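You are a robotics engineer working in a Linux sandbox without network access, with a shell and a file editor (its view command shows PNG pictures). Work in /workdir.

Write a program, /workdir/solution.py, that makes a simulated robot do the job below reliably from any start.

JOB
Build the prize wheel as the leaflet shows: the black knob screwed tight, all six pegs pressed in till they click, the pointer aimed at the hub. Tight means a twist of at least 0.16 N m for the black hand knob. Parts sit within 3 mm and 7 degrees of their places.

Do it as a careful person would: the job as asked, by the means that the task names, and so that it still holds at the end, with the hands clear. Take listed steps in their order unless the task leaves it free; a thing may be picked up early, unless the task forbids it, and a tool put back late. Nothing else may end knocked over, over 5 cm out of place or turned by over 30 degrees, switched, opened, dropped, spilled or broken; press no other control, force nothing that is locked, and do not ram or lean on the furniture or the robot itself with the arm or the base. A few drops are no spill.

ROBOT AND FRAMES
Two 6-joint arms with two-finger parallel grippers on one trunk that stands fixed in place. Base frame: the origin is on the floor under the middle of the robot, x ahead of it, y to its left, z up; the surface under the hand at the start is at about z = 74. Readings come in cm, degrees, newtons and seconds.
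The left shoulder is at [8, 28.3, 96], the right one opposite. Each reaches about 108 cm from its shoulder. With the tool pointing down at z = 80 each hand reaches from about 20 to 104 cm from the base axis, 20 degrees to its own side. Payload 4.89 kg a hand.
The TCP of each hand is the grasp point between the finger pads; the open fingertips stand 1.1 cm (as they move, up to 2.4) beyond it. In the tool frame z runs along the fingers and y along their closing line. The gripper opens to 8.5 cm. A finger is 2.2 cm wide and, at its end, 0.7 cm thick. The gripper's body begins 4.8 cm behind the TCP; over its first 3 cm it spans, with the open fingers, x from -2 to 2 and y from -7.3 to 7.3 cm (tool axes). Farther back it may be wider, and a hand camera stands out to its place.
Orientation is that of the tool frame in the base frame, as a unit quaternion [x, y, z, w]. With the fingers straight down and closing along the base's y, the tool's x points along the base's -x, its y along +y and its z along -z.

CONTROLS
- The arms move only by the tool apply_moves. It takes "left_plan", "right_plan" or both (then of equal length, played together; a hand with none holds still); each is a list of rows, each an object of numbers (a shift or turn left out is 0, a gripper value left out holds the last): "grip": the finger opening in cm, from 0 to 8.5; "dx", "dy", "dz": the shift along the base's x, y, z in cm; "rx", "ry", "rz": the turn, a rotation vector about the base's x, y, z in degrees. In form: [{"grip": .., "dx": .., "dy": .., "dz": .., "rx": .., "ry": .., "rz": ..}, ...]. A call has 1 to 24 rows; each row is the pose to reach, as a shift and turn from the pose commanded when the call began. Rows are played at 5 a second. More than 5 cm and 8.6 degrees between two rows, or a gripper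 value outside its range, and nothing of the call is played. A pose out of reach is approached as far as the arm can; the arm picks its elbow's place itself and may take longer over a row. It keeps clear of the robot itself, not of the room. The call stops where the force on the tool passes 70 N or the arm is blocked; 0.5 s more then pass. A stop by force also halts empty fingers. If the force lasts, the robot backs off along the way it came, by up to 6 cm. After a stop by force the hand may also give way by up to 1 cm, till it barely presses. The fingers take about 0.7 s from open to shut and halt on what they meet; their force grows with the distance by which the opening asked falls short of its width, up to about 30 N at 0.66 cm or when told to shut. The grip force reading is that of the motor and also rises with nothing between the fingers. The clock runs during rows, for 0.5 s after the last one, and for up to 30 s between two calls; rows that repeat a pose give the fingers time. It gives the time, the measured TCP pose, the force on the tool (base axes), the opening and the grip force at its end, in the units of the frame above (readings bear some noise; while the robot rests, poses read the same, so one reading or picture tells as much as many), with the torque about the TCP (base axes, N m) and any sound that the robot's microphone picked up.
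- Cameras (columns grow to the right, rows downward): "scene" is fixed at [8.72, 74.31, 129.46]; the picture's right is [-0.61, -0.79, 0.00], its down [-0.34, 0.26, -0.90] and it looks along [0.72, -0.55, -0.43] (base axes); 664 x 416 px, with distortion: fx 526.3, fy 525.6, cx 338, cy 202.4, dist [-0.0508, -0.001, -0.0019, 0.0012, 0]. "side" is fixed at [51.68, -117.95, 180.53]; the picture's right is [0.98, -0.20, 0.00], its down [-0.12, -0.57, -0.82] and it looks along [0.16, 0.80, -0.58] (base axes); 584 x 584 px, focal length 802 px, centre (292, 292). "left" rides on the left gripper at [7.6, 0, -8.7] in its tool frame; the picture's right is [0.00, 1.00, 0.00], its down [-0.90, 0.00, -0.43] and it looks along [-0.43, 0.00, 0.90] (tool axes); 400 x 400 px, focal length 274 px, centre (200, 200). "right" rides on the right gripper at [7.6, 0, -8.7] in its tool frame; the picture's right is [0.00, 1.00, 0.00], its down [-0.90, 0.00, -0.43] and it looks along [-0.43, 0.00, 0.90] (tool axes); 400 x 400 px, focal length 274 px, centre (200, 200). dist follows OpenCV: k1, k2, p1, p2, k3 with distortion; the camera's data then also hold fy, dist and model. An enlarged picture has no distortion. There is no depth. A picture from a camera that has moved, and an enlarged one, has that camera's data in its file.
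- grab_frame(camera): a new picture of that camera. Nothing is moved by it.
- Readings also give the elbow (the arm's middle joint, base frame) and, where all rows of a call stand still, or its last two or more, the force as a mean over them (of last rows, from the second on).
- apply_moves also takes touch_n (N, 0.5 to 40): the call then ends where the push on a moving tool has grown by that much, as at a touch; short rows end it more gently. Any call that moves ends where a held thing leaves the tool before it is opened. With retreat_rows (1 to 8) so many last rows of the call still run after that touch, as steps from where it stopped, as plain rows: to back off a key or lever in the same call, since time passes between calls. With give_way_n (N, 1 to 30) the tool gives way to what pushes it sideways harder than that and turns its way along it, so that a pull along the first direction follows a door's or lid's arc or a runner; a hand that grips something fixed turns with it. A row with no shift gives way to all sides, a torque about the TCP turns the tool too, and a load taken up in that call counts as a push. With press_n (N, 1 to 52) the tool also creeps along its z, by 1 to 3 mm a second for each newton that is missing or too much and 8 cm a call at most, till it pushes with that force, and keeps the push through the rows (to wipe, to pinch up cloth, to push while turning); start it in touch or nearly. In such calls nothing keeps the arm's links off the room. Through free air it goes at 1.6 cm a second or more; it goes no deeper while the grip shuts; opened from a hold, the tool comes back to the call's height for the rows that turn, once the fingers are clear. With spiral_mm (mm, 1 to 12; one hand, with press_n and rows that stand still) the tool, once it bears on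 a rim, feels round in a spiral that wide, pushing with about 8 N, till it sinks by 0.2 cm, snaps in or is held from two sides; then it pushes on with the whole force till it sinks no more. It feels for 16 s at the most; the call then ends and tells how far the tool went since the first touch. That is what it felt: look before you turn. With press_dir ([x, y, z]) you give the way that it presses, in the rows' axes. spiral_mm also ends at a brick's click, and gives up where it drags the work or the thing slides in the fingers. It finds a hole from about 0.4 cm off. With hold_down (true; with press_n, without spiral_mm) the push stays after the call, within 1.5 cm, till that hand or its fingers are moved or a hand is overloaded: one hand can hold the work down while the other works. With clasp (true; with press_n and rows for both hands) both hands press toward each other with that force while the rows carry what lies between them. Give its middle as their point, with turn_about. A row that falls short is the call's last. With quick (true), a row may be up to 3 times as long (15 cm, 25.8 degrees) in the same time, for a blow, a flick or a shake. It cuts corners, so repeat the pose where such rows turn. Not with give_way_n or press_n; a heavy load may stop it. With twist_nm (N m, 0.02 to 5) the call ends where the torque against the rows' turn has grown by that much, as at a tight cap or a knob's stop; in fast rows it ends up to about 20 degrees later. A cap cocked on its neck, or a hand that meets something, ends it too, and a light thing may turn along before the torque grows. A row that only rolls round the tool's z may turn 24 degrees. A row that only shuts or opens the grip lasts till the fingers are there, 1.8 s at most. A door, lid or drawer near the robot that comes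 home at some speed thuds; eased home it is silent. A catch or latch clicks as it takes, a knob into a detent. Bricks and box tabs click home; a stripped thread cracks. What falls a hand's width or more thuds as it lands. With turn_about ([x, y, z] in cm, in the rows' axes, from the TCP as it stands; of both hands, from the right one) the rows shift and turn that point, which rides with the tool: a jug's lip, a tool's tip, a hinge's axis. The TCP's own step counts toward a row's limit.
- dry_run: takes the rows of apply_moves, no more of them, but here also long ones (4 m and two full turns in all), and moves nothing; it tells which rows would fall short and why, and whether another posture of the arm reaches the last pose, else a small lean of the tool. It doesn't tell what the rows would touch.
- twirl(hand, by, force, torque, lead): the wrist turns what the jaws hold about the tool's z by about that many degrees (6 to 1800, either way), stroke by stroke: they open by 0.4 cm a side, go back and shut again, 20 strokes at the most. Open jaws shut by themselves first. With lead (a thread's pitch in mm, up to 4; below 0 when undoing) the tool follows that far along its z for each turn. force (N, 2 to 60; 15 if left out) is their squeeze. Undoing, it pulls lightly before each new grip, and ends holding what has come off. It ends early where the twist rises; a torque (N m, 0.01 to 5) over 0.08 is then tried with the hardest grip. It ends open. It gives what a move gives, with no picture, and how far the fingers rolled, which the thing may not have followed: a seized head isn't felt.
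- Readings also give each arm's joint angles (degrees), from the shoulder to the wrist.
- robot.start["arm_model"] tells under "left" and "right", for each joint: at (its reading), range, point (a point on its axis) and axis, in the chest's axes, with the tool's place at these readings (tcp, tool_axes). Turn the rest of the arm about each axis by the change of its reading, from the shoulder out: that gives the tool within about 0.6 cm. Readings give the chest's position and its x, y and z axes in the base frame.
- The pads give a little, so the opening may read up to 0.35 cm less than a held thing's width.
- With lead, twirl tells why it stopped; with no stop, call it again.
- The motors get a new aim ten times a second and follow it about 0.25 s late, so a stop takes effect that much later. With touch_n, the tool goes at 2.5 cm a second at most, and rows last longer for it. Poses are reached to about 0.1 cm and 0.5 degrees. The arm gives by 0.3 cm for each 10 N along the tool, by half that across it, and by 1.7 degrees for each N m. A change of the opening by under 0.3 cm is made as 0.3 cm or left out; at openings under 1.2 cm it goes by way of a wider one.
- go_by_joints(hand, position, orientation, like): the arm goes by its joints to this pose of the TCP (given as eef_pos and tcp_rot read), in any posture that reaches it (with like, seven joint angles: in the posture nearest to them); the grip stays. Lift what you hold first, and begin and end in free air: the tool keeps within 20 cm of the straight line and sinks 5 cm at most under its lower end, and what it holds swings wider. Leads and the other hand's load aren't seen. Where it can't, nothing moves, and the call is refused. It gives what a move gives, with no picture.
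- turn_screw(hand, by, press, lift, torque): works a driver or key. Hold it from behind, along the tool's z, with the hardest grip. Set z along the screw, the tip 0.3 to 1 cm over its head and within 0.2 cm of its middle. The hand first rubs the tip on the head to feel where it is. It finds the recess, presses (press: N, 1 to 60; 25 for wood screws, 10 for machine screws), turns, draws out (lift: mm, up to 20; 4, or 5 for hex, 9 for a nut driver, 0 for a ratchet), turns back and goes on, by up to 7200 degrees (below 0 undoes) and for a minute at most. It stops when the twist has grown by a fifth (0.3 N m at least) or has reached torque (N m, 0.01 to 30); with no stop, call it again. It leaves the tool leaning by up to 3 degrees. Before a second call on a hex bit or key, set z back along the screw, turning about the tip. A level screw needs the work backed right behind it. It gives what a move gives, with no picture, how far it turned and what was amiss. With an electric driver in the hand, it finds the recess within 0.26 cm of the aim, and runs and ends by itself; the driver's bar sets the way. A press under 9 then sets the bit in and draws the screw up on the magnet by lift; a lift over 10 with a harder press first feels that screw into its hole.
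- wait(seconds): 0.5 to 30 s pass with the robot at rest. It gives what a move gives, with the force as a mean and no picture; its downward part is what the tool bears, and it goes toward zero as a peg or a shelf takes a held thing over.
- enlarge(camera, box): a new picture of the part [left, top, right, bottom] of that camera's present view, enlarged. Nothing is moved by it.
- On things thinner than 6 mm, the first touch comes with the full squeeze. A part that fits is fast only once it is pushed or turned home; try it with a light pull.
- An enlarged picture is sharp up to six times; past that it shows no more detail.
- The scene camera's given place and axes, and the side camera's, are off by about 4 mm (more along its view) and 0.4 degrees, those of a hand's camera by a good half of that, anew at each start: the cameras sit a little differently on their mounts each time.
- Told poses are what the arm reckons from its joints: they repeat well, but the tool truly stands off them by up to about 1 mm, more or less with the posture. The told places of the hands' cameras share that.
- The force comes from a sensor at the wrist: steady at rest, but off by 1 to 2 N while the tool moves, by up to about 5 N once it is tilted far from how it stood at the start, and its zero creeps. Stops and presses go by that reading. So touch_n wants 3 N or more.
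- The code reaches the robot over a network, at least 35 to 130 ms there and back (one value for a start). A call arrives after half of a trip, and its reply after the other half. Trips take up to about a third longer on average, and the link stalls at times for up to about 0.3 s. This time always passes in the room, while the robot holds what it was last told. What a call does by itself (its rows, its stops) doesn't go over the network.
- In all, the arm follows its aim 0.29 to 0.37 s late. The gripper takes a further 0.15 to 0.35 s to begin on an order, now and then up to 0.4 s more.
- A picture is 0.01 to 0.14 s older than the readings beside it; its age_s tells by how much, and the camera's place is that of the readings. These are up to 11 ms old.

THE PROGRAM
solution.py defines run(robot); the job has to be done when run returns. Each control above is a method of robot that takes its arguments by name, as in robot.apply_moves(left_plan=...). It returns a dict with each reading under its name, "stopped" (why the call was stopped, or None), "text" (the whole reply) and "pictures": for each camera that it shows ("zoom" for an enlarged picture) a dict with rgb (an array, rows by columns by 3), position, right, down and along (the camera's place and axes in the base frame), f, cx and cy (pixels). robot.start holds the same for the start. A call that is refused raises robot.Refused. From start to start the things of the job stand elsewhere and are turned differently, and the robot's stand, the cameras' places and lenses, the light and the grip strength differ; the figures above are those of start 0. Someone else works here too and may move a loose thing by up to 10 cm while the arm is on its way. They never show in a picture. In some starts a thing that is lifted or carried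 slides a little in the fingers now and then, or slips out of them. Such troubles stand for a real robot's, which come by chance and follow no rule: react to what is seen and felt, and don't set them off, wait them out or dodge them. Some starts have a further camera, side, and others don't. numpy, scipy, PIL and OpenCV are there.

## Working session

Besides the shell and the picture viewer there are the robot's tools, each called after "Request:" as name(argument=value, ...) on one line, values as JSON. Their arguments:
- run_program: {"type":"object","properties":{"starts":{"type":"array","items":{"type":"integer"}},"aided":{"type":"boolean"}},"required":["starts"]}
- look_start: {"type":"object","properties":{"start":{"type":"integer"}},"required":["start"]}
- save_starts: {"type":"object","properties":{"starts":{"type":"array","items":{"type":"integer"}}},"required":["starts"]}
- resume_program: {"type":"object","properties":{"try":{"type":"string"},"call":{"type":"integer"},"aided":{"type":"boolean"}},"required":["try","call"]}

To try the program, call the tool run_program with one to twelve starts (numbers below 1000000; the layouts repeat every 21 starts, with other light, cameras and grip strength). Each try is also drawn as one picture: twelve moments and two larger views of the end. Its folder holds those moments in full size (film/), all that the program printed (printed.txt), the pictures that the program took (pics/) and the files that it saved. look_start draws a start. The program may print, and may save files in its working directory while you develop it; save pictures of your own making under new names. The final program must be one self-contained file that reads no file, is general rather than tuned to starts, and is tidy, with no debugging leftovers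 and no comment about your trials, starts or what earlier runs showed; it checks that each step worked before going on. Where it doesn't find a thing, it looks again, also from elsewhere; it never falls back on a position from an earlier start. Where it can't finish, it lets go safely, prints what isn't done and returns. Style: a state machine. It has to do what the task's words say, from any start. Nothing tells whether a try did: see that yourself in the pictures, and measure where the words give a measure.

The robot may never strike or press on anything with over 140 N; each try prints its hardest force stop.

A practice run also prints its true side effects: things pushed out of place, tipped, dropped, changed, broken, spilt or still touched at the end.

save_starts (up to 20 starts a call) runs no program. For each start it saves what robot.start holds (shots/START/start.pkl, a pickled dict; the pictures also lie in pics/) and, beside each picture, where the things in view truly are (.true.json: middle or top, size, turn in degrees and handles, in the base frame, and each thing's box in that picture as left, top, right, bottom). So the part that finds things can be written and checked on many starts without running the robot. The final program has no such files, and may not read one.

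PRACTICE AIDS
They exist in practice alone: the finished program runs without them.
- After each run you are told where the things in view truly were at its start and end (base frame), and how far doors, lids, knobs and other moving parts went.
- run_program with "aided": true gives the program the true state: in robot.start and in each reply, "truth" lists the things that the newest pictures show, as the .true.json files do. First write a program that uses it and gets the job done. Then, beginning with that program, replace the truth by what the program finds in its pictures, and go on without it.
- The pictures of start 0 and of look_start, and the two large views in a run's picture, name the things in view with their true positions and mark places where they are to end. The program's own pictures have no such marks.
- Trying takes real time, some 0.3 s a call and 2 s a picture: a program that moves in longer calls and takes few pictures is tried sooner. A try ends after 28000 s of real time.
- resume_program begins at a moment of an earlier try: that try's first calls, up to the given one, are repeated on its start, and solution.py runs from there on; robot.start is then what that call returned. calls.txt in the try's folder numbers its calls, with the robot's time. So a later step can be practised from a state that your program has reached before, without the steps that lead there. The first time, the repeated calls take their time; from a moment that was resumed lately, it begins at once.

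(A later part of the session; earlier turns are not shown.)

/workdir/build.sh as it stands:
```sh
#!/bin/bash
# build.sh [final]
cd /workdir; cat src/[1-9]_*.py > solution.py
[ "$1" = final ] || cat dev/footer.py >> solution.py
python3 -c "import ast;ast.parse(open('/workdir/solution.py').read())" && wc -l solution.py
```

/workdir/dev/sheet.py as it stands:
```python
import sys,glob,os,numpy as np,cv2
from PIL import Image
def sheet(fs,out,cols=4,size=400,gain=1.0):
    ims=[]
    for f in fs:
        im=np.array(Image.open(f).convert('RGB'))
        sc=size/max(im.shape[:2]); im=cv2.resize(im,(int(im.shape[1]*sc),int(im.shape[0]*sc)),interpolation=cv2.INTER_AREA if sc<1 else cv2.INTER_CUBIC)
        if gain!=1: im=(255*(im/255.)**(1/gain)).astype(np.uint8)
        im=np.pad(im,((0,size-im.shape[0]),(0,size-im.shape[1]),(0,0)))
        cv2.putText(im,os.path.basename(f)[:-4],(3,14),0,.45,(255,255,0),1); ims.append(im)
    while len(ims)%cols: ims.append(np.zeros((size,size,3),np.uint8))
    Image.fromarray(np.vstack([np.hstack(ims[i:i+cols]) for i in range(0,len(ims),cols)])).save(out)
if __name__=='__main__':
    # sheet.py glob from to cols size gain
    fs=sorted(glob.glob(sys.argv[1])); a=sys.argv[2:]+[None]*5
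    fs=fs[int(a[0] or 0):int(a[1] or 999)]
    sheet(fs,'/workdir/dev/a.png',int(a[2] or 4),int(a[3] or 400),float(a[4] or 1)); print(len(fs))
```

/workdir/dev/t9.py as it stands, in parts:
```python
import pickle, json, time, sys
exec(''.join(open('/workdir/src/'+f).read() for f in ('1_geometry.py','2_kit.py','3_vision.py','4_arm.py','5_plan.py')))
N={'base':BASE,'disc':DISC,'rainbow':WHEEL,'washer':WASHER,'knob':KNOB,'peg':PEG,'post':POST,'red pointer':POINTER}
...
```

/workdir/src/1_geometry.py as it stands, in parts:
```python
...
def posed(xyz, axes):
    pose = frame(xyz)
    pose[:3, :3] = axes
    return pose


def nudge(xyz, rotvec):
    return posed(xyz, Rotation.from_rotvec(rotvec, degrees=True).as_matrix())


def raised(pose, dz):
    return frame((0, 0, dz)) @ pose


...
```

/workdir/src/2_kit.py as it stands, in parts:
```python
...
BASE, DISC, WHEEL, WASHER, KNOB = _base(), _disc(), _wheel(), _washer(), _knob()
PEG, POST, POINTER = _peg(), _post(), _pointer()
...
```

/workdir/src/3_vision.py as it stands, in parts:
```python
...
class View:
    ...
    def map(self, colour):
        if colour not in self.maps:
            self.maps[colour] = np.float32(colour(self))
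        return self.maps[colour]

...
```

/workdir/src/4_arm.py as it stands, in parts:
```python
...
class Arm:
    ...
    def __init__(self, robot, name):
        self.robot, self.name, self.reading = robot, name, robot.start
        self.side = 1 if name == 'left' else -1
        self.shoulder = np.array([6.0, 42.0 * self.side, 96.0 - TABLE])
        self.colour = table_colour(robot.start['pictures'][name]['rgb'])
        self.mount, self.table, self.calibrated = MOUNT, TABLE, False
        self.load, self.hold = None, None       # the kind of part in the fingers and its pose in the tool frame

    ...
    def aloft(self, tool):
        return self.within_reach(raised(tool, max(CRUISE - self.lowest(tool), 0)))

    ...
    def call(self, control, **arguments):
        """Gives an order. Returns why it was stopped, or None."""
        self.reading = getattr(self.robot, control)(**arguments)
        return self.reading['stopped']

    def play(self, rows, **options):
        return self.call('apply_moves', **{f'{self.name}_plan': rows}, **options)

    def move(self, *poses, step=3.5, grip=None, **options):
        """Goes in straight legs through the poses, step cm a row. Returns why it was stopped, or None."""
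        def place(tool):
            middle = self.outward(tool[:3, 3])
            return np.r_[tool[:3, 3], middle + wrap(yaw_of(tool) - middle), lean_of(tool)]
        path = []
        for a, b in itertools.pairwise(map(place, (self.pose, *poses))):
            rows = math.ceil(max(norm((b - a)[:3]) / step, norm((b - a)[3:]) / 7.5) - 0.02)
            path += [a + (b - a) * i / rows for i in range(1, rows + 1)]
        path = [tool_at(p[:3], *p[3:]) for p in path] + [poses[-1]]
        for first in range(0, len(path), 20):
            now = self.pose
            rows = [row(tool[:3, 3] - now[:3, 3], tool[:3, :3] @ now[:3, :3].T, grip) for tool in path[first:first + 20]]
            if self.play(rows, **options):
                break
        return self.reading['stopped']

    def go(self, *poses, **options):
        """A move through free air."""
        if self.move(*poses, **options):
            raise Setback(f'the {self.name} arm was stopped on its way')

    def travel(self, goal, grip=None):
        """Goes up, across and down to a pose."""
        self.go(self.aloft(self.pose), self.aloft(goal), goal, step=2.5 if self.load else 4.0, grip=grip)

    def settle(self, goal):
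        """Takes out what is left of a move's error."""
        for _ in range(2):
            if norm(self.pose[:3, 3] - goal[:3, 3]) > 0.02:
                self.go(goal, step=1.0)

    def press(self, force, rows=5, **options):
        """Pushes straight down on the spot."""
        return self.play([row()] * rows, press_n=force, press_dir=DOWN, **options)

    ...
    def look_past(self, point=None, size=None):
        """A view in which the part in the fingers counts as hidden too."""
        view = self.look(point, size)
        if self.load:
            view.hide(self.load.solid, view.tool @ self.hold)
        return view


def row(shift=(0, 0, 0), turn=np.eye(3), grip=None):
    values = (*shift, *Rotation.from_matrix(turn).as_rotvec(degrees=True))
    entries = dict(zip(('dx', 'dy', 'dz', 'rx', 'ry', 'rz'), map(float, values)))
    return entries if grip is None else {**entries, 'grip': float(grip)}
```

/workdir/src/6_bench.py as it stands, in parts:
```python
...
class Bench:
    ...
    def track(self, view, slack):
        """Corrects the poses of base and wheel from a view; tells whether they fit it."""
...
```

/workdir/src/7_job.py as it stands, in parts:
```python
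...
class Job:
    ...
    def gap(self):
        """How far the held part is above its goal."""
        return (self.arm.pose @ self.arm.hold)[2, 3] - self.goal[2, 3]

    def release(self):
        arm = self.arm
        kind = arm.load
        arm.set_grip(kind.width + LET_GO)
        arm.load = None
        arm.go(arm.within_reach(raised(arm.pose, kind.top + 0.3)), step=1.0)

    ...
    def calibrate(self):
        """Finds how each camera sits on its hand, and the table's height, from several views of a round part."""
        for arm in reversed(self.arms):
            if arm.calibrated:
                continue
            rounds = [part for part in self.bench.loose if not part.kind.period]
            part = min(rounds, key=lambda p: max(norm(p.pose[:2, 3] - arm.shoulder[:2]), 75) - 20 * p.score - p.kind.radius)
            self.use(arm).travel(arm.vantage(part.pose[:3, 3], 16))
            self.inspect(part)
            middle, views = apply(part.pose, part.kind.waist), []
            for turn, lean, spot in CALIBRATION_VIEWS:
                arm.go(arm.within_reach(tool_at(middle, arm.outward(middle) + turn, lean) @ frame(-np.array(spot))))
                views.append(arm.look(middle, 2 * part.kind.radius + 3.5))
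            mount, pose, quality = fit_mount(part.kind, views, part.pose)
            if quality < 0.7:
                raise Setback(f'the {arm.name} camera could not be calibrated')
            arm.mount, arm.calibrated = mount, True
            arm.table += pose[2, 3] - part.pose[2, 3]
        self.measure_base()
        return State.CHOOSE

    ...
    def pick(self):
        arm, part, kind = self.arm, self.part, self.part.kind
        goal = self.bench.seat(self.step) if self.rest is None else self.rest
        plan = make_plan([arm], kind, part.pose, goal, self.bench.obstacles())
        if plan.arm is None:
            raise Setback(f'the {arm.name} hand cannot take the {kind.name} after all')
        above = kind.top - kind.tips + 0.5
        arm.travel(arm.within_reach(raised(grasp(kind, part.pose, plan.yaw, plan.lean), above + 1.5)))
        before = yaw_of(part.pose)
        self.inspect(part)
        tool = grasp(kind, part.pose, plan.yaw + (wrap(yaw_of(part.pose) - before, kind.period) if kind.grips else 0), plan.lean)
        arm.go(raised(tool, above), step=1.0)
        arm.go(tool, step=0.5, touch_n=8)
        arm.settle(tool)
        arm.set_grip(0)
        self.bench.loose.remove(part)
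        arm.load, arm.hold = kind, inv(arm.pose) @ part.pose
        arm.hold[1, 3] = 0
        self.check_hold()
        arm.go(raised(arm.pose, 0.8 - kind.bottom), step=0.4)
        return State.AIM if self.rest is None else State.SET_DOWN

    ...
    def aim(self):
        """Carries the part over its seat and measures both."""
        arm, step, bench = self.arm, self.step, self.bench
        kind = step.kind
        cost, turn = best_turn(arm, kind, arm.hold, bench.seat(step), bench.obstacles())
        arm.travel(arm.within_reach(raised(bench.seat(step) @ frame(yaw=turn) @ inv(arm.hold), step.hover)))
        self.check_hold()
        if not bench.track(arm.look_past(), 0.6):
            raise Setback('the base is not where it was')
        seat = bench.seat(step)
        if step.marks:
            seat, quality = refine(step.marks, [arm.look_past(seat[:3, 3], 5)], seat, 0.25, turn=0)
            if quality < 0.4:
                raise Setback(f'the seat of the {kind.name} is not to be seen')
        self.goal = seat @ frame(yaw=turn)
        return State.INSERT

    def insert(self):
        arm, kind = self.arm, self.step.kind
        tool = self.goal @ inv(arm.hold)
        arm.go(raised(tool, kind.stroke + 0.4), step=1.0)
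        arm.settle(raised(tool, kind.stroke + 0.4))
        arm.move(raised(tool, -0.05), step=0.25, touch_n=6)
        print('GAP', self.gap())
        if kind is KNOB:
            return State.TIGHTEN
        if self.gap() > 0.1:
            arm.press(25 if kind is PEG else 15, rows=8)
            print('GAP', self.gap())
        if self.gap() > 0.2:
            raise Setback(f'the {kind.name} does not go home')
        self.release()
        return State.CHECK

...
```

Request:
run_program(starts=[7], aided=true)

```text
start 7: the program ran to its end; ended at 71 s after 56 calls; force stops 0; side effects: none; picture: runs/008_start7/film.png
truly, at the start (base frame, cm): walnut wheel base middle [80.5, -1.0, 77.6], turned -96.0 degrees; white bearing disc middle [74.6, 37.6, 74.4], turned -179.0 degrees; rainbow wheel middle [91.2, 30.7, 75.4], turned -140.0 degrees; thick brass washer middle [88.5, -26.5, 76.3], turned -90.0 degrees; square pointer post middle [88.5, -16.3, 77.3], turned -90.0 degrees; red pointer middle [88.1, -21.5, 76.6], turned 0.0 degrees; white wheel peg middle [71.2, -18.4, 76.2], turned -90.0 degrees; white wheel peg middle [75.8, -18.4, 76.2], turned -90.0 degrees; white wheel peg middle [71.2, -23.0, 76.2], turned -90.0 degrees; white wheel peg middle [75.8, -23.0, 76.2], turned -90.0 degrees; white wheel peg middle [71.2, -27.6, 76.2], turned -90.0 degrees; white wheel peg middle [75.8, -27.6, 76.2], turned -90.0 degrees; black hand knob middle [65.0, -5.4, 75.3], turned -46.0 degrees
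truly, at the end (base frame, cm): walnut wheel base middle [80.5, -1.0, 77.6], turned -96.0 degrees; white bearing disc middle [74.6, 37.6, 74.4], turned -179.0 degrees; rainbow wheel middle [91.2, 30.7, 75.4], turned -140.0 degrees; thick brass washer middle [88.5, -26.5, 76.3], turned -90.0 degrees; square pointer post middle [88.5, -16.3, 77.3], turned -90.0 degrees; red pointer middle [88.1, -21.5, 76.6], turned 0.0 degrees; white wheel peg middle [71.2, -18.4, 76.2], turned -90.0 degrees; white wheel peg middle [75.8, -18.4, 76.2], turned -90.0 degrees; white wheel peg middle [71.2, -23.0, 76.2], turned -90.0 degrees; white wheel peg middle [75.8, -23.0, 76.2], turned -90.0 degrees; white wheel peg middle [71.2, -27.6, 76.2], turned -90.0 degrees; white wheel peg middle [75.8, -27.6, 76.2], turned -90.0 degrees; black hand knob middle [65.0, -5.4, 75.3], turned -46.0 degrees; leaflet middle [116.0, 1.8, 87.3], turned -93.0 degrees
 113.4, 90.0, 15.6]
(0, 0, 1) (0, 0, 0) 1 0 {} err [ 0.01  0.05 -0.04] [0. 0. 0.] [15.6, 44.0, 0.0, 68.4, 112.3, 90.0, 15.6]
(0, 0, 0) (0, 0, 0.2) 1 0 {} err [ 0.02  0.05 -0.04] [ 0.   0.  -0.2] [15.6, 44.0, 0.0, 68.4, 112.3, 90.0, 15.6]
(0, 0, 0) (0, 0, 0.2) 1 0 {} err [ 0.02  0.05 -0.04] [0.   0.   0.06] [15.6, 44.0, 0.0, 68.4, 112.3, 90.0, 16.1]
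(0, 0, 0) (0, 0, -0.2) 1 0 {} err [ 0.02  0.05 -0.04] [0.   0.   0.26] [15.6, 44.0, 0.0, 68.4, 112.3, 90.0, 16.1]
(0, 0, 0) (0, 0, -0.2) 1 0 {} err [ 0.02  0.05 -0.04] [0. 0. 0.] [15.6, 44.0, 0.0, 68.4, 112.3, 90.0, 15.6]
(0, 0, 0) (0, 0, 2) 1 0 {} err [ 0.02  0.05 -0.04] [0.   0.   0.06] [15.6, 44.0, 0.0, 68.4, 112.3, 90.0, 17.7]
(0, 0, 0) (0, 0, -2) 1 0 {} err [ 0.02  0.05 -0.04] [0.   0.   0.11] [15.6, 44.0, 0.0, 68.4, 112.3, 90.0, 15.6]
(0, 0, 0) (0, 0.2, 0) 1 0 {} err [ 0.02  0.05 -0.04] [ 0.   -0.2   0.11] [15.6, 44.0, 0.0, 68.4, 112.3, 90.0, 15.7]
(0, 0, 0) (0, 0.2, 0) 1 0 {} err [ 0.02  0.05 -0.04] [-0.11  0.06  0.11] [15.5, 44.1, 0.0, 67.9, 111.6, 89.7, 15.6]
(0, 0, 0) (0, -0.2, 0) 1 0 {} err [ 0.03  0.05 -0.04] [-0.11  0.26  0.11] [15.5, 44.2, 0.0, 67.9, 111.6, 89.7, 15.6]
(0, 0, 0) (0, -0.2, 0) 1 0 {} err [ 0.02  0.05 -0.03] [-0.    0.    0.11] [15.6, 44.0, 0.0, 68.4, 112.3, 90.0, 15.7]
(0, 0, 0) (0, 2, 0) 1 0 {} err [-0.02  0.02 -0.04] [ 0.   -0.05  0.11] [15.4, 44.8, 0.0, 66.4, 109.3, 89.5, 15.5]
(0, 0, 0) (0, -2, 0) 1 0 {} err [-0.03  0.01  0.07] [-0.11 -0.23  0.11] [15.6, 43.8, 0.0, 68.6, 112.6, 90.0, 15.7]
(0, 0, -2) (0, 0, 0) 8 3 {} err [-0.04  0.04  0.04] [-0.   -0.23  0.11] [15.6, 45.0, 0.0, 69.7, 114.8, 90.0, 15.7]
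(0, 0, -2) (0, 0, 0) 8 3 {} err [0.01 0.03 0.01] [-0.   -0.23  0.11] [15.6, 46.2, 0.0, 70.6, 117.0, 90.0, 15.7]
(0, 0, 2) (0, 0, 0) 8 3 {} err [-0.05  0.04  0.01] [-0.   -0.23  0.11] [15.6, 45.0, 0.0, 69.7, 114.8, 90.0, 15.7]
(0, 0, 2) (0, 0, 0) 8 3 {} err [-0.02  0.04  0.  ] [-0.   -0.23  0.11] [15.6, 43.8, 0.0, 68.6, 112.6, 90.0, 15.7]
(0, 0, -2) (0, 0, 0) 8 1 {'touch_n': 6} err [-0.03  0.02  0.06] [-0.   -0.23  0.11] [15.6, 44.9, 0.0, 69.7, 114.8, 90.0, 15.7]
(0, 0, -2) (0, 0, 0) 8 1 {'touch_n': 6} err [-0.02  0.03  0.05] [-0.   -0.23  0.11] [15.6, 46.2, 0.0, 70.5, 116.9, 90.0, 15.7]
(0, 0, 2) (0, 0, 0) 8 1 {'touch_n': 6} err [ 0.01  0.04 -0.02] [-0.11 -0.23  0.11] [15.6, 45.0, 0.0, 69.7, 114.9, 90.0, 15.7]
(0, 0, 2) (0, 0, 0) 8 1 {'touch_n': 6} err [0.01 0.02 0.04] [-0.   -0.23  0.11] [15.6, 43.8, 0.0, 68.5, 112.5, 90.0, 15.7]
[0.01 0.02 0.05]
[0.01 0.02 0.05]
[0.01 0.02 0.04]
```

```bash
cd /workdir; cat runs/008_start7/printed.txt
```

```text
(20, 0, -12) (0, 0, 0) 8 1 {} err [-0.01  0.02  0.02] [0.   0.11 0.  ] [15.6, 44.0, 0.0, 68.3, 112.2, 90.0, 15.6]
(0, 0, 0) (0, 0, 0) 1 0 {} err [-0.02  0.02  0.03] [0. 0. 0.] [15.6, 43.9, 0.0, 68.4, 112.3, 90.0, 15.6]
(0, 0, 0) (0, 0, 0) 1 0 {} err [-0.03  0.01  0.03] [0. 0. 0.] [15.6, 43.9, 0.0, 68.4, 112.3, 90.0, 15.6]
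(0, 0, 0) (0, 0, 0) 1 0 {} err [-0.03  0.01  0.03] [0. 0. 0.] [15.6, 43.9, 0.0, 68.4, 112.3, 90.0, 15.6]
(0, 0, 0) (0, 0, 0) 1 6 {} err [-0.02  0.02  0.03] [0. 0. 0.] [15.6, 43.9, 0.0, 68.4, 112.3, 90.0, 15.6]
(0.05, 0, 0) (0, 0, 0) 1 0 {} err [0.03 0.03 0.01] [0. 0. 0.] [15.6, 44.0, 0.0, 68.2, 112.2, 90.0, 15.6]
(0.05, 0, 0) (0, 0, 0) 1 0 {} err [-0.01  0.03  0.01] [0. 0. 0.] [15.6, 44.0, 0.0, 68.2, 112.2, 90.0, 15.6]
(0.05, 0, 0) (0, 0, 0) 1 0 {} err [-0.06  0.03  0.01] [0. 0. 0.] [15.6, 44.0, 0.0, 68.2, 112.2, 90.0, 15.6]
(-0.05, 0, 0) (0, 0, 0) 1 0 {} err [-0.01  0.03  0.01] [0. 0. 0.] [15.6, 44.0, 0.0, 68.2, 112.2, 90.0, 15.6]
(-0.05, 0, 0) (0, 0, 0) 1 0 {} err [0.04 0.03 0.01] [0. 0. 0.] [15.6, 44.0, 0.0, 68.2, 112.2, 90.0, 15.6]
(-0.05, 0, 0) (0, 0, 0) 1 0 {} err [-0.01  0.01  0.02] [0. 0. 0.] [15.6, 43.9, 0.0, 68.4, 112.3, 90.0, 15.6]
(0.2, 0, 0) (0, 0, 0) 1 0 {} err [-0.02 -0.02  0.04] [0. 0. 0.] [15.6, 44.2, 0.0, 67.8, 112.0, 90.0, 15.6]
(-0.2, 0, 0) (0, 0, 0) 1 0 {} err [ 0.01 -0.01  0.03] [0. 0. 0.] [15.6, 43.9, 0.0, 68.3, 112.3, 90.0, 15.6]
(1, 0, 0) (0, 0, 0) 1 0 {} err [-0.04  0.02  0.  ] [0.   0.11 0.  ] [15.4, 45.2, 0.0, 66.1, 111.2, 90.0, 15.4]
(-1, 0, 0) (0, 0, 0) 1 0 {} err [ 0.02 -0.02  0.03] [0. 0. 0.] [15.6, 44.0, 0.0, 68.3, 112.3, 90.0, 15.6]
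(0, 0.05, 0) (0, 0, 0) 1 0 {} err [0.   0.02 0.01] [0. 0. 0.] [15.5, 43.9, 0.0, 68.4, 112.3, 90.0, 15.5]
(0, 0.05, 0) (0, 0, 0) 1 0 {} err [ 0.   -0.03  0.01] [0. 0. 0.] [15.5, 43.9, 0.0, 68.4, 112.3, 90.0, 15.5]
(0, -0.05, 0) (0, 0, 0) 1 0 {} err [0.   0.02 0.01] [0. 0. 0.] [15.5, 43.9, 0.0, 68.4, 112.3, 90.0, 15.5]
(0, -0.05, 0) (0, 0, 0) 1 0 {} err [ 0.01 -0.01  0.03] [0. 0. 0.] [15.6, 44.0, 0.0, 68.2, 112.2, 90.0, 15.6]
(0, 0.2, 0) (0, 0, 0) 1 0 {} err [-0.04 -0.03  0.01] [0. 0. 0.] [15.5, 43.8, 0.0, 68.6, 112.4, 90.0, 15.5]
(0, -0.2, 0) (0, 0, 0) 1 0 {} err [0.01 0.   0.01] [0. 0. 0.] [15.6, 44.0, 0.0, 68.2, 112.2, 90.0, 15.6]
(0, 1, 0) (0, 0, 0) 1 0 {} err [0.04 0.   0.01] [0. 0. 0.] [14.9, 43.4, 0.0, 69.4, 112.8, 90.0, 14.8]
(0, -1, 0) (0, 0, 0) 1 0 {} err [0.   0.04 0.02] [0. 0. 0.] [15.6, 43.9, 0.0, 68.4, 112.3, 90.0, 15.6]
(0, 0, -0.05) (0, 0, 0) 1 0 {} err [0.   0.03 0.07] [0. 0. 0.] [15.6, 43.9, 0.0, 68.4, 112.3, 90.0, 15.6]
(0, 0, -0.05) (0, 0, 0) 1 0 {} err [-0.01  0.05  0.01] [0. 0. 0.] [15.6, 44.0, 0.0, 68.4, 112.4, 90.0, 15.6]
(0, 0, 0.05) (0, 0, 0) 1 0 {} err [-0.02  0.05 -0.04] [0. 0. 0.] [15.6, 44.0, 0.0, 68.4, 112.4, 90.0, 15.6]
(0, 0, 0.05) (0, 0, 0) 1 0 {} err [-0.02  0.03 -0.01] [0. 0. 0.] [15.6, 43.9, 0.0, 68.4, 112.3, 90.0, 15.6]
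(0, 0, -1) (0, 0, 0) 1 0 {} err [0.   0.05 0.01] [0. 0. 0.] [15.6, 44.5, 0.0, 68.9, 113.4, 90.0, 15.6]
(0, 0, -1) (0, 0, 0) 1 0 {} err [0.02 0.03 0.05] [0. 0. 0.] [15.6, 45.1, 0.0, 69.4, 114.4, 90.0, 15.6]
(0, 0, -1) (0, 0, 0) 1 0 {} err [0.01 0.05 0.04] [0. 0. 0.] [15.6, 45.7, 0.0, 69.9, 115.5, 90.0, 15.6]
(0, 0, 1) (0, 0, 0) 1 0 {} err [0.02 0.03 0.03] [0. 0. 0.] [15.6, 45.1, 0.0, 69.4, 114.5, 90.0, 15.6]
(0, 0, 1) (0, 0, 0) 1 0 {} err [0.02 0.05 0.05] [0. 0. 0.] [15.6, 44.5, 0.0, 68.9, 113.4, 90.0, 15.6]
(0, 0, 1) (0, 0, 0) 1 0 {} err [ 0.01  0.05 -0.04] [0. 0. 0.] [15.6, 44.0, 0.0, 68.4, 112.3, 90.0, 15.6]
(0, 0, 0) (0, 0, 0.2) 1 0 {} err [ 0.02  0.05 -0.04] [ 0.   0.  -0.2] [15.6, 44.0, 0.0, 68.4, 112.3, 90.0, 15.6]
(0, 0, 0) (0, 0, 0.2) 1 0 {} err [ 0.02  0.05 -0.04] [0.   0.   0.06] [15.6, 44.0, 0.0, 68.4, 112.3, 90.0, 16.1]
(0, 0, 0) (0, 0, -0.2) 1 0 {} err [ 0.02  0.05 -0.04] [0.   0.   0.26] [15.6, 44.0, 0.0, 68.4, 112.3, 90.0, 16.1]
(0, 0, 0) (0, 0, -0.2) 1 0 {} err [ 0.02  0.05 -0.04] [0. 0. 0.] [15.6, 44.0, 0.0, 68.4, 112.3, 90.0, 15.6]
(0, 0, 0) (0, 0, 2) 1 0 {} err [ 0.02  0.05 -0.04] [0.   0.   0.06] [15.6, 44.0, 0.0, 68.4, 112.3, 90.0, 17.7]
(0, 0, 0) (0, 0, -2) 1 0 {} err [ 0.02  0.05 -0.04] [0.   0.   0.11] [15.6, 44.0, 0.0, 68.4, 112.3, 90.0, 15.6]
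(0, 0, 0) (0, 0.2, 0) 1 0 {} err [ 0.02  0.05 -0.04] [ 0.   -0.2   0.11] [15.6, 44.0, 0.0, 68.4, 112.3, 90.0, 15.7]
(0, 0, 0) (0, 0.2, 0) 1 0 {} err [ 0.02  0.05 -0.04] [-0.11  0.06  0.11] [15.5, 44.1, 0.0, 67.9, 111.6, 89.7, 15.6]
(0, 0, 0) (0, -0.2, 0) 1 0 {} err [ 0.03  0.05 -0.04] [-0.11  0.26  0.11] [15.5, 44.2, 0.0, 67.9, 111.6, 89.7, 15.6]
(0, 0, 0) (0, -0.2, 0) 1 0 {} err [ 0.02  0.05 -0.03] [-0.    0.    0.11] [15.6, 44.0, 0.0, 68.4, 112.3, 90.0, 15.7]
(0, 0, 0) (0, 2, 0) 1 0 {} err [-0.02  0.02 -0.04] [ 0.   -0.05  0.11] [15.4, 44.8, 0.0, 66.4, 109.3, 89.5, 15.5]
(0, 0, 0) (0, -2, 0) 1 0 {} err [-0.03  0.01  0.07] [-0.11 -0.23  0.11] [15.6, 43.8, 0.0, 68.6, 112.6, 90.0, 15.7]
(0, 0, -2) (0, 0, 0) 8 3 {} err [-0.04  0.04  0.04] [-0.   -0.23  0.11] [15.6, 45.0, 0.0, 69.7, 114.8, 90.0, 15.7]
(0, 0, -2) (0, 0, 0) 8 3 {} err [0.01 0.03 0.01] [-0.   -0.23  0.11] [15.6, 46.2, 0.0, 70.6, 117.0, 90.0, 15.7]
(0, 0, 2) (0, 0, 0) 8 3 {} err [-0.05  0.04  0.01] [-0.   -0.23  0.11] [15.6, 45.0, 0.0, 69.7, 114.8, 90.0, 15.7]
(0, 0, 2) (0, 0, 0) 8 3 {} err [-0.02  0.04  0.  ] [-0.   -0.23  0.11] [15.6, 43.8, 0.0, 68.6, 112.6, 90.0, 15.7]
(0, 0, -2) (0, 0, 0) 8 1 {'touch_n': 6} err [-0.03  0.02  0.06] [-0.   -0.23  0.11] [15.6, 44.9, 0.0, 69.7, 114.8, 90.0, 15.7]
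(0, 0, -2) (0, 0, 0) 8 1 {'touch_n': 6} err [-0.02  0.03  0.05] [-0.   -0.23  0.11] [15.6, 46.2, 0.0, 70.5, 116.9, 90.0, 15.7]
(0, 0, 2) (0, 0, 0) 8 1 {'touch_n': 6} err [ 0.01  0.04 -0.02] [-0.11 -0.23  0.11] [15.6, 45.0, 0.0, 69.7, 114.9, 90.0, 15.7]
(0, 0, 2) (0, 0, 0) 8 1 {'touch_n': 6} err [0.01 0.02 0.04] [-0.   -0.23  0.11] [15.6, 43.8, 0.0, 68.5, 112.5, 90.0, 15.7]
[0.01 0.02 0.05]
[0.01 0.02 0.05]
[0.01 0.02 0.04]
```

```bash
cd /workdir; ls runs/007_start7/*.jpg | wc -l; python3 dev/sheet.py 'runs/007_start7/f00[4-7]*.jpg' 0 12 4 480
```

```text
27
12
```

View /workdir/dev/a.png

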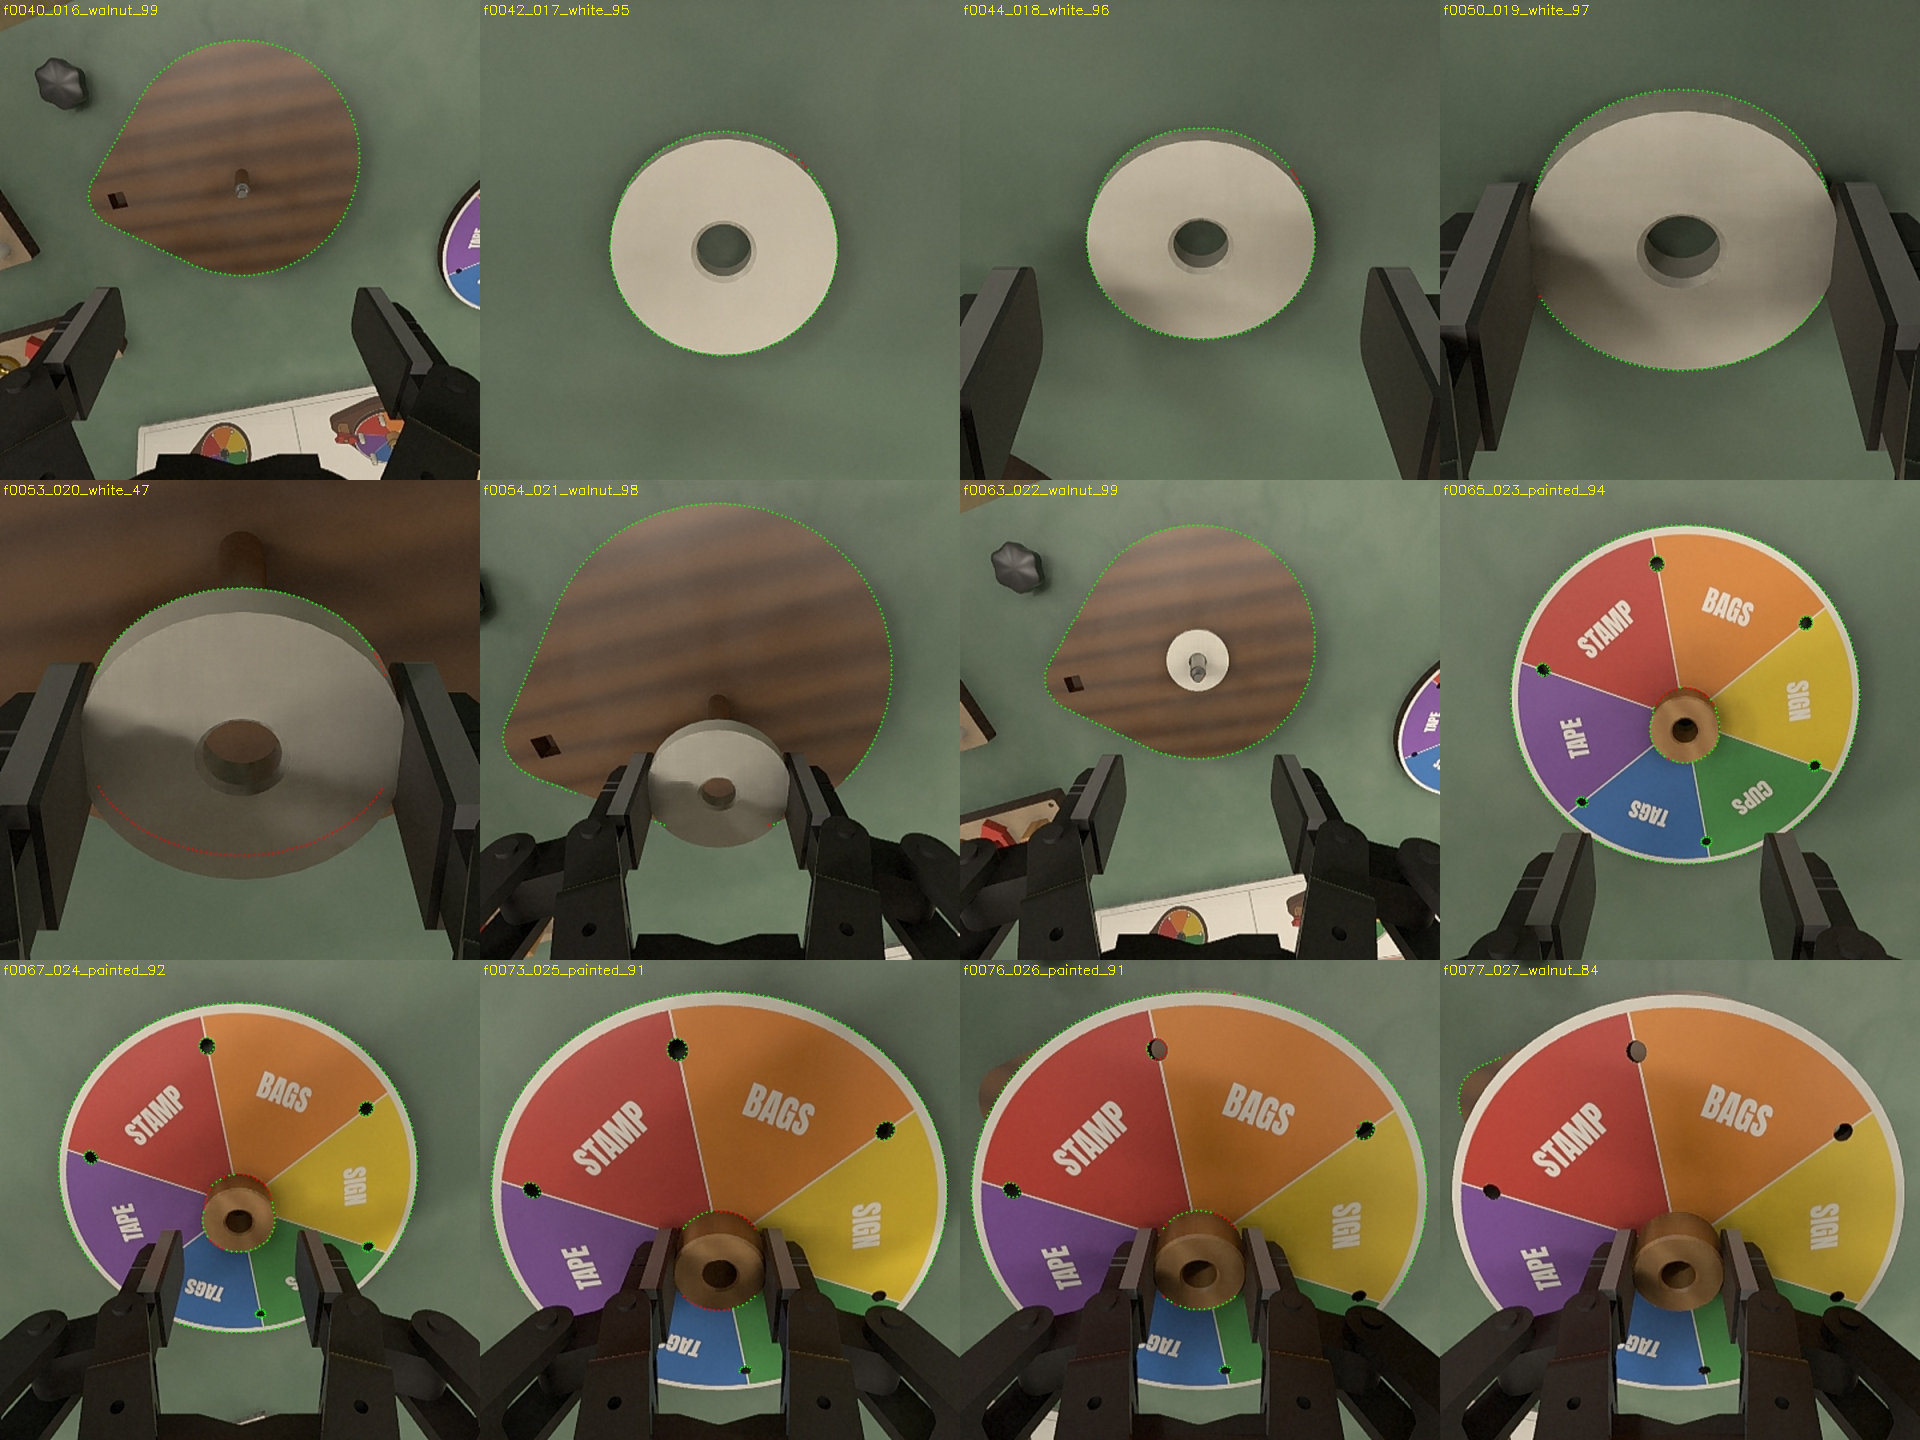

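```bash
cd /workdir; cat > dev/ed.py <<'E'
def sub(f,a,b,n=1):
    f='/workdir/'+f; s=open(f).read(); assert s.count(a)>=1,(f,a)
    assert n!=1 or s.count(a)==1,('several',f,a)
    open(f,'w').write(s.replace(a,b))
def between(f,a,b,new):
    f='/workdir/'+f; s=open(f).read(); i=s.index(a); j=s.index(b,i) if b else len(s); open(f,'w').write(s[:i]+new+s[j:])
G,K,V,A,P,B,J=['src/'+x for x in ('1_geometry.py','2_kit.py','3_vision.py','4_arm.py','5_plan.py','6_bench.py','7_job.py')]
E
python3 - <<'E'
import sys; sys.path.insert(0,'/workdir/dev')
from ed import *
sub(A,'''        self.load, self.hold = None, None ''','''        self.aim = self.pose                    # the pose last commanded
        self.load, self.hold = None, None ''')
sub(A,'''        self.reading = getattr(self.robot, control)(**arguments)
        return self.reading['stopped']
''','''        self.reading = getattr(self.robot, control)(**arguments)
        # The motors leave a small error standing. Only what goes beyond it tells that the aim has changed.
        pose = self.pose
        shift = np.clip(self.aim[:3, 3] - pose[:3, 3], -0.06, 0.06)
        turn = np.clip(Rotation.from_matrix(self.aim[:3, :3] @ pose[:3, :3].T).as_rotvec(degrees=True), -0.3, 0.3)
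        exact = self.reading['stopped'] is None and control == 'apply_moves' and 'press_n' not in arguments
        self.aim = posed(pose[:3, 3] + shift, nudge(shift, turn)[:3, :3] @ pose[:3, :3]) if exact else pose
        return self.reading['stopped']
''')
sub(A,"map(place, (self.pose, *poses))","map(place, (self.aim, *poses))")
sub(A,'''            now = self.pose
            rows = [row(tool[:3, 3] - now[:3, 3], tool[:3, :3] @ now[:3, :3].T, grip) for tool in path[first:first + 20]]
''','''            now, leg = self.aim, path[first:first + 20]
            rows = [row(tool[:3, 3] - now[:3, 3], tool[:3, :3] @ now[:3, :3].T, grip) for tool in leg]
            self.aim = leg[-1]
''')
sub(A,"self.go(self.aloft(self.pose),","self.go(self.aloft(self.aim),")
between(A,'    def settle','    def press','')
sub(J,'''        arm.settle(tool)
''','')
sub(J,'''        arm.settle(raised(tool, kind.stroke + 0.4))
''','')
sub(J,"raised(arm.pose,","raised(arm.aim,",0)
sub(J,'''            arm.table += pose[2, 3] - part.pose[2, 3]
''','''            arm.table += pose[2, 3] - part.pose[2, 3]
            arm.aim = raised(arm.aim, part.pose[2, 3] - pose[2, 3])
''')
sub(J,'''        if not bench.track(arm.look_past(), 0.6):''','''        if kind is not WHEEL and not bench.track(arm.look_past(), 0.6):''')
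sub(J,'''            arm.press(25 if kind is PEG else 15, rows=8)
            print('GAP', self.gap())
''','''            for force in (10, 15, 20, 25, 30):
                arm.press(force, rows=8)
                print('GAP', self.gap())
                if self.gap() < 0.04:
                    break
''')
sub(J,"        if self.gap() > 0.1:","        if self.gap() > 0.06:")
sub('dev/footer.py','r[:150]','r[:330]')
E
./build.sh
```

```text
1279 solution.py
```

Request:
run_program(starts=[7])

```text
start 7: the program ran to its end; ended at 90 s after 63 calls; force stops 0; side effects: none; picture: runs/009_start7/film.png
truly, at the start (base frame, cm): walnut wheel base middle [80.5, -1.0, 77.6], turned -96.0 degrees; white bearing disc middle [74.6, 37.6, 74.4], turned -179.0 degrees; rainbow wheel middle [91.2, 30.7, 75.4], turned -140.0 degrees; thick brass washer middle [88.5, -26.5, 76.3], turned -90.0 degrees; square pointer post middle [88.5, -16.3, 77.3], turned -90.0 degrees; red pointer middle [88.1, -21.5, 76.6], turned 0.0 degrees; white wheel peg middle [71.2, -18.4, 76.2], turned -90.0 degrees; white wheel peg middle [75.8, -18.4, 76.2], turned -90.0 degrees; white wheel peg middle [71.2, -23.0, 76.2], turned -90.0 degrees; white wheel peg middle [75.8, -23.0, 76.2], turned -90.0 degrees; white wheel peg middle [71.2, -27.6, 76.2], turned -90.0 degrees; white wheel peg middle [75.8, -27.6, 76.2], turned -90.0 degrees; black hand knob middle [65.0, -5.4, 75.3], turned -46.0 degrees
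truly, at the end (base frame, cm): walnut wheel base middle [80.5, -1.0, 77.6], turned -96.0 degrees; white bearing disc middle [80.7, 0.9, 76.4], turned 145.0 degrees; rainbow wheel middle [91.1, 22.5, 75.4], turned -140.0 degrees; thick brass washer middle [88.5, -26.5, 76.3], turned -90.0 degrees; square pointer post middle [88.5, -16.3, 77.3], turned -90.0 degrees; red pointer middle [88.1, -21.5, 76.6], turned 0.0 degrees; white wheel peg middle [71.2, -18.4, 76.2], turned -90.0 degrees; white wheel peg middle [75.8, -18.4, 76.2], turned -90.0 degrees; white wheel peg middle [71.2, -23.0, 76.2], turned -90.0 degrees; white wheel peg middle [75.8, -23.0, 76.2], turned -90.0 degrees; white wheel peg middle [71.2, -27.6, 76.2], turned -90.0 degrees; white wheel peg middle [75.8, -27.6, 76.2], turned -90.0 degrees; black hand knob middle [65.0, -5.4, 75.3], turned -46.0 degrees; orange candy cup middle [77.5, 55.0, 75.7], turned -90.0 degrees
       -> [80.73 0.94 -0.00 y-96.3 t0.0]
   tables [np.float64(74.01655324713747), np.float64(74.06047404410812)]
== choose   cpu 3
== find disc  cpu 3
   #41 t57 l  [74.50 37.59 13.30 y14.9 l-0.0] F[-0.2  0.1  0.4] T[-0.03, -0.04, 0.02] o6.44  
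      fit v42 white q0.97 [-0.05 -0.01  0.    0.   -0.    0.  ]
        -> [74.63 37.65 0.00 y0.0 t0.0]
== pick disc  cpu 3
   #43 t59 l  [74.66 37.62 4.79 y14.8 l0.0] F[-0.7  0.1  0.4] T[-0.03, -0.1, 0.01] o6.44  
      fit v44 white q0.98 [-0.08 -0.04 -0.   -0.    0.   -0.  ]
        -> [74.64 37.65 -0.00 y-0.0 t0.0]
   #45 t60 l  [74.66 37.62 3.27 y14.8 l0.0] F[-0.2  0.1  0.5] T[-0.03, -0.03, 0.02] o6.44  
   #46 t62 l {'touch_n': 8} [74.61 37.57 2.11 y14.8 l0.0] F[0.4 0.3 0.3] T[-0.05, 0.05, 0.0] o6.44  
   #47 t64 l  [74.61 37.57 2.14 y14.8 l0.0] F[ 0.3 -0.1  0.3] T[-0.01, 0.06, 0.01] o5.13  
      fit v48 white q0.97 [-0.02  0.08 -0.22 -0.  ]
   #49 t66 l  [74.64 37.61 2.95 y14.8 l0.0] F[-0.3  0.1 -0.6] T[-0.05, -0.03, -0.01] o5.13  
== aim disc  cpu 4
   #50 t70 l  [80.71 0.95 11.12 y-21.4 l-0.1] F[-0.5 -0.1 -0.2] T[0.0, -0.08, 0.03] o5.13  
   #51 t71 l  [80.70 0.95 11.13 y-21.4 l-0.1] F[ 0.  -0.2  0. ] T[0.01, 0.01, 0.02] o5.13  
      fit v52 white q0.96 [-0.05  0.14 -0.55  0.  ]
      fit v53 walnut q1.00 [ 0.02 -0.05 -0.    0.    0.    0.15]
        -> [80.75 0.90 -0.00 y-96.2 t0.0]
== insert disc  cpu 4
   #54 t73 l  [80.69 0.94 9.73 y-21.4 l-0.1] F[-0.1  0.2  0.4] T[-0.04, -0.04, 0.02] o5.13  
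   #55 t78 l {'touch_n': 6} [80.68 0.95 4.81 y-21.4 l-0.1] F[ 0.1 -0.2  0.3] T[0.0, -0.01, 0.01] o5.13  
   #56 t79 l {'touch_n': 6} [80.72 0.96 4.12 y-21.4 l-0.1] F[-0.1  0.2  0.6] T[0.0, -0.05, 0.01] o5.13  
GAP -0.020036616034339705
   #57 t80 l  [80.73 0.96 4.08 y-21.4 l-0.1] F[-0.1 -0.2  0.3] T[0.02, -0.02, -0.01] o5.83  
   #58 t82 l  [80.72 0.95 5.20 y-21.4 l-0.1] F[-0.4  0.3 -0.6] T[-0.04, -0.05, -0.02] o5.83  
== check disc  cpu 4
   #59 t84 l  [80.71 0.88 21.00 y-19.9 l-0.1] F[ 0.2  0.1 -0.6] T[-0.04, 0.05, 0.0] o5.83  
      fit v60 walnut q1.00 [-0.04  0.03 -0.    0.    0.   -0.16]
        -> [80.72 0.93 -0.00 y-96.3 t0.0]
== choose disc  cpu 4
== find wheel  cpu 4
   #61 t86 l  [91.17 30.70 16.43 y-30.1 l0.1] F[-0.2 -0.3 -0.5] T[0.03, -0.04, 0.0] o4.52  
find: the wheel is not where it was
== recover wheel  cpu 4
== leave wheel  cpu 4
   #63 t90 l  [44.02 45.97 25.99 y26.6 l0.1] F[-0.3 -0.2  0.1] T[0.01, -0.04, 0.01] o4.52  
not done: wheel, washer, knob, peg, peg, peg, peg, peg, peg, post, pointer
```

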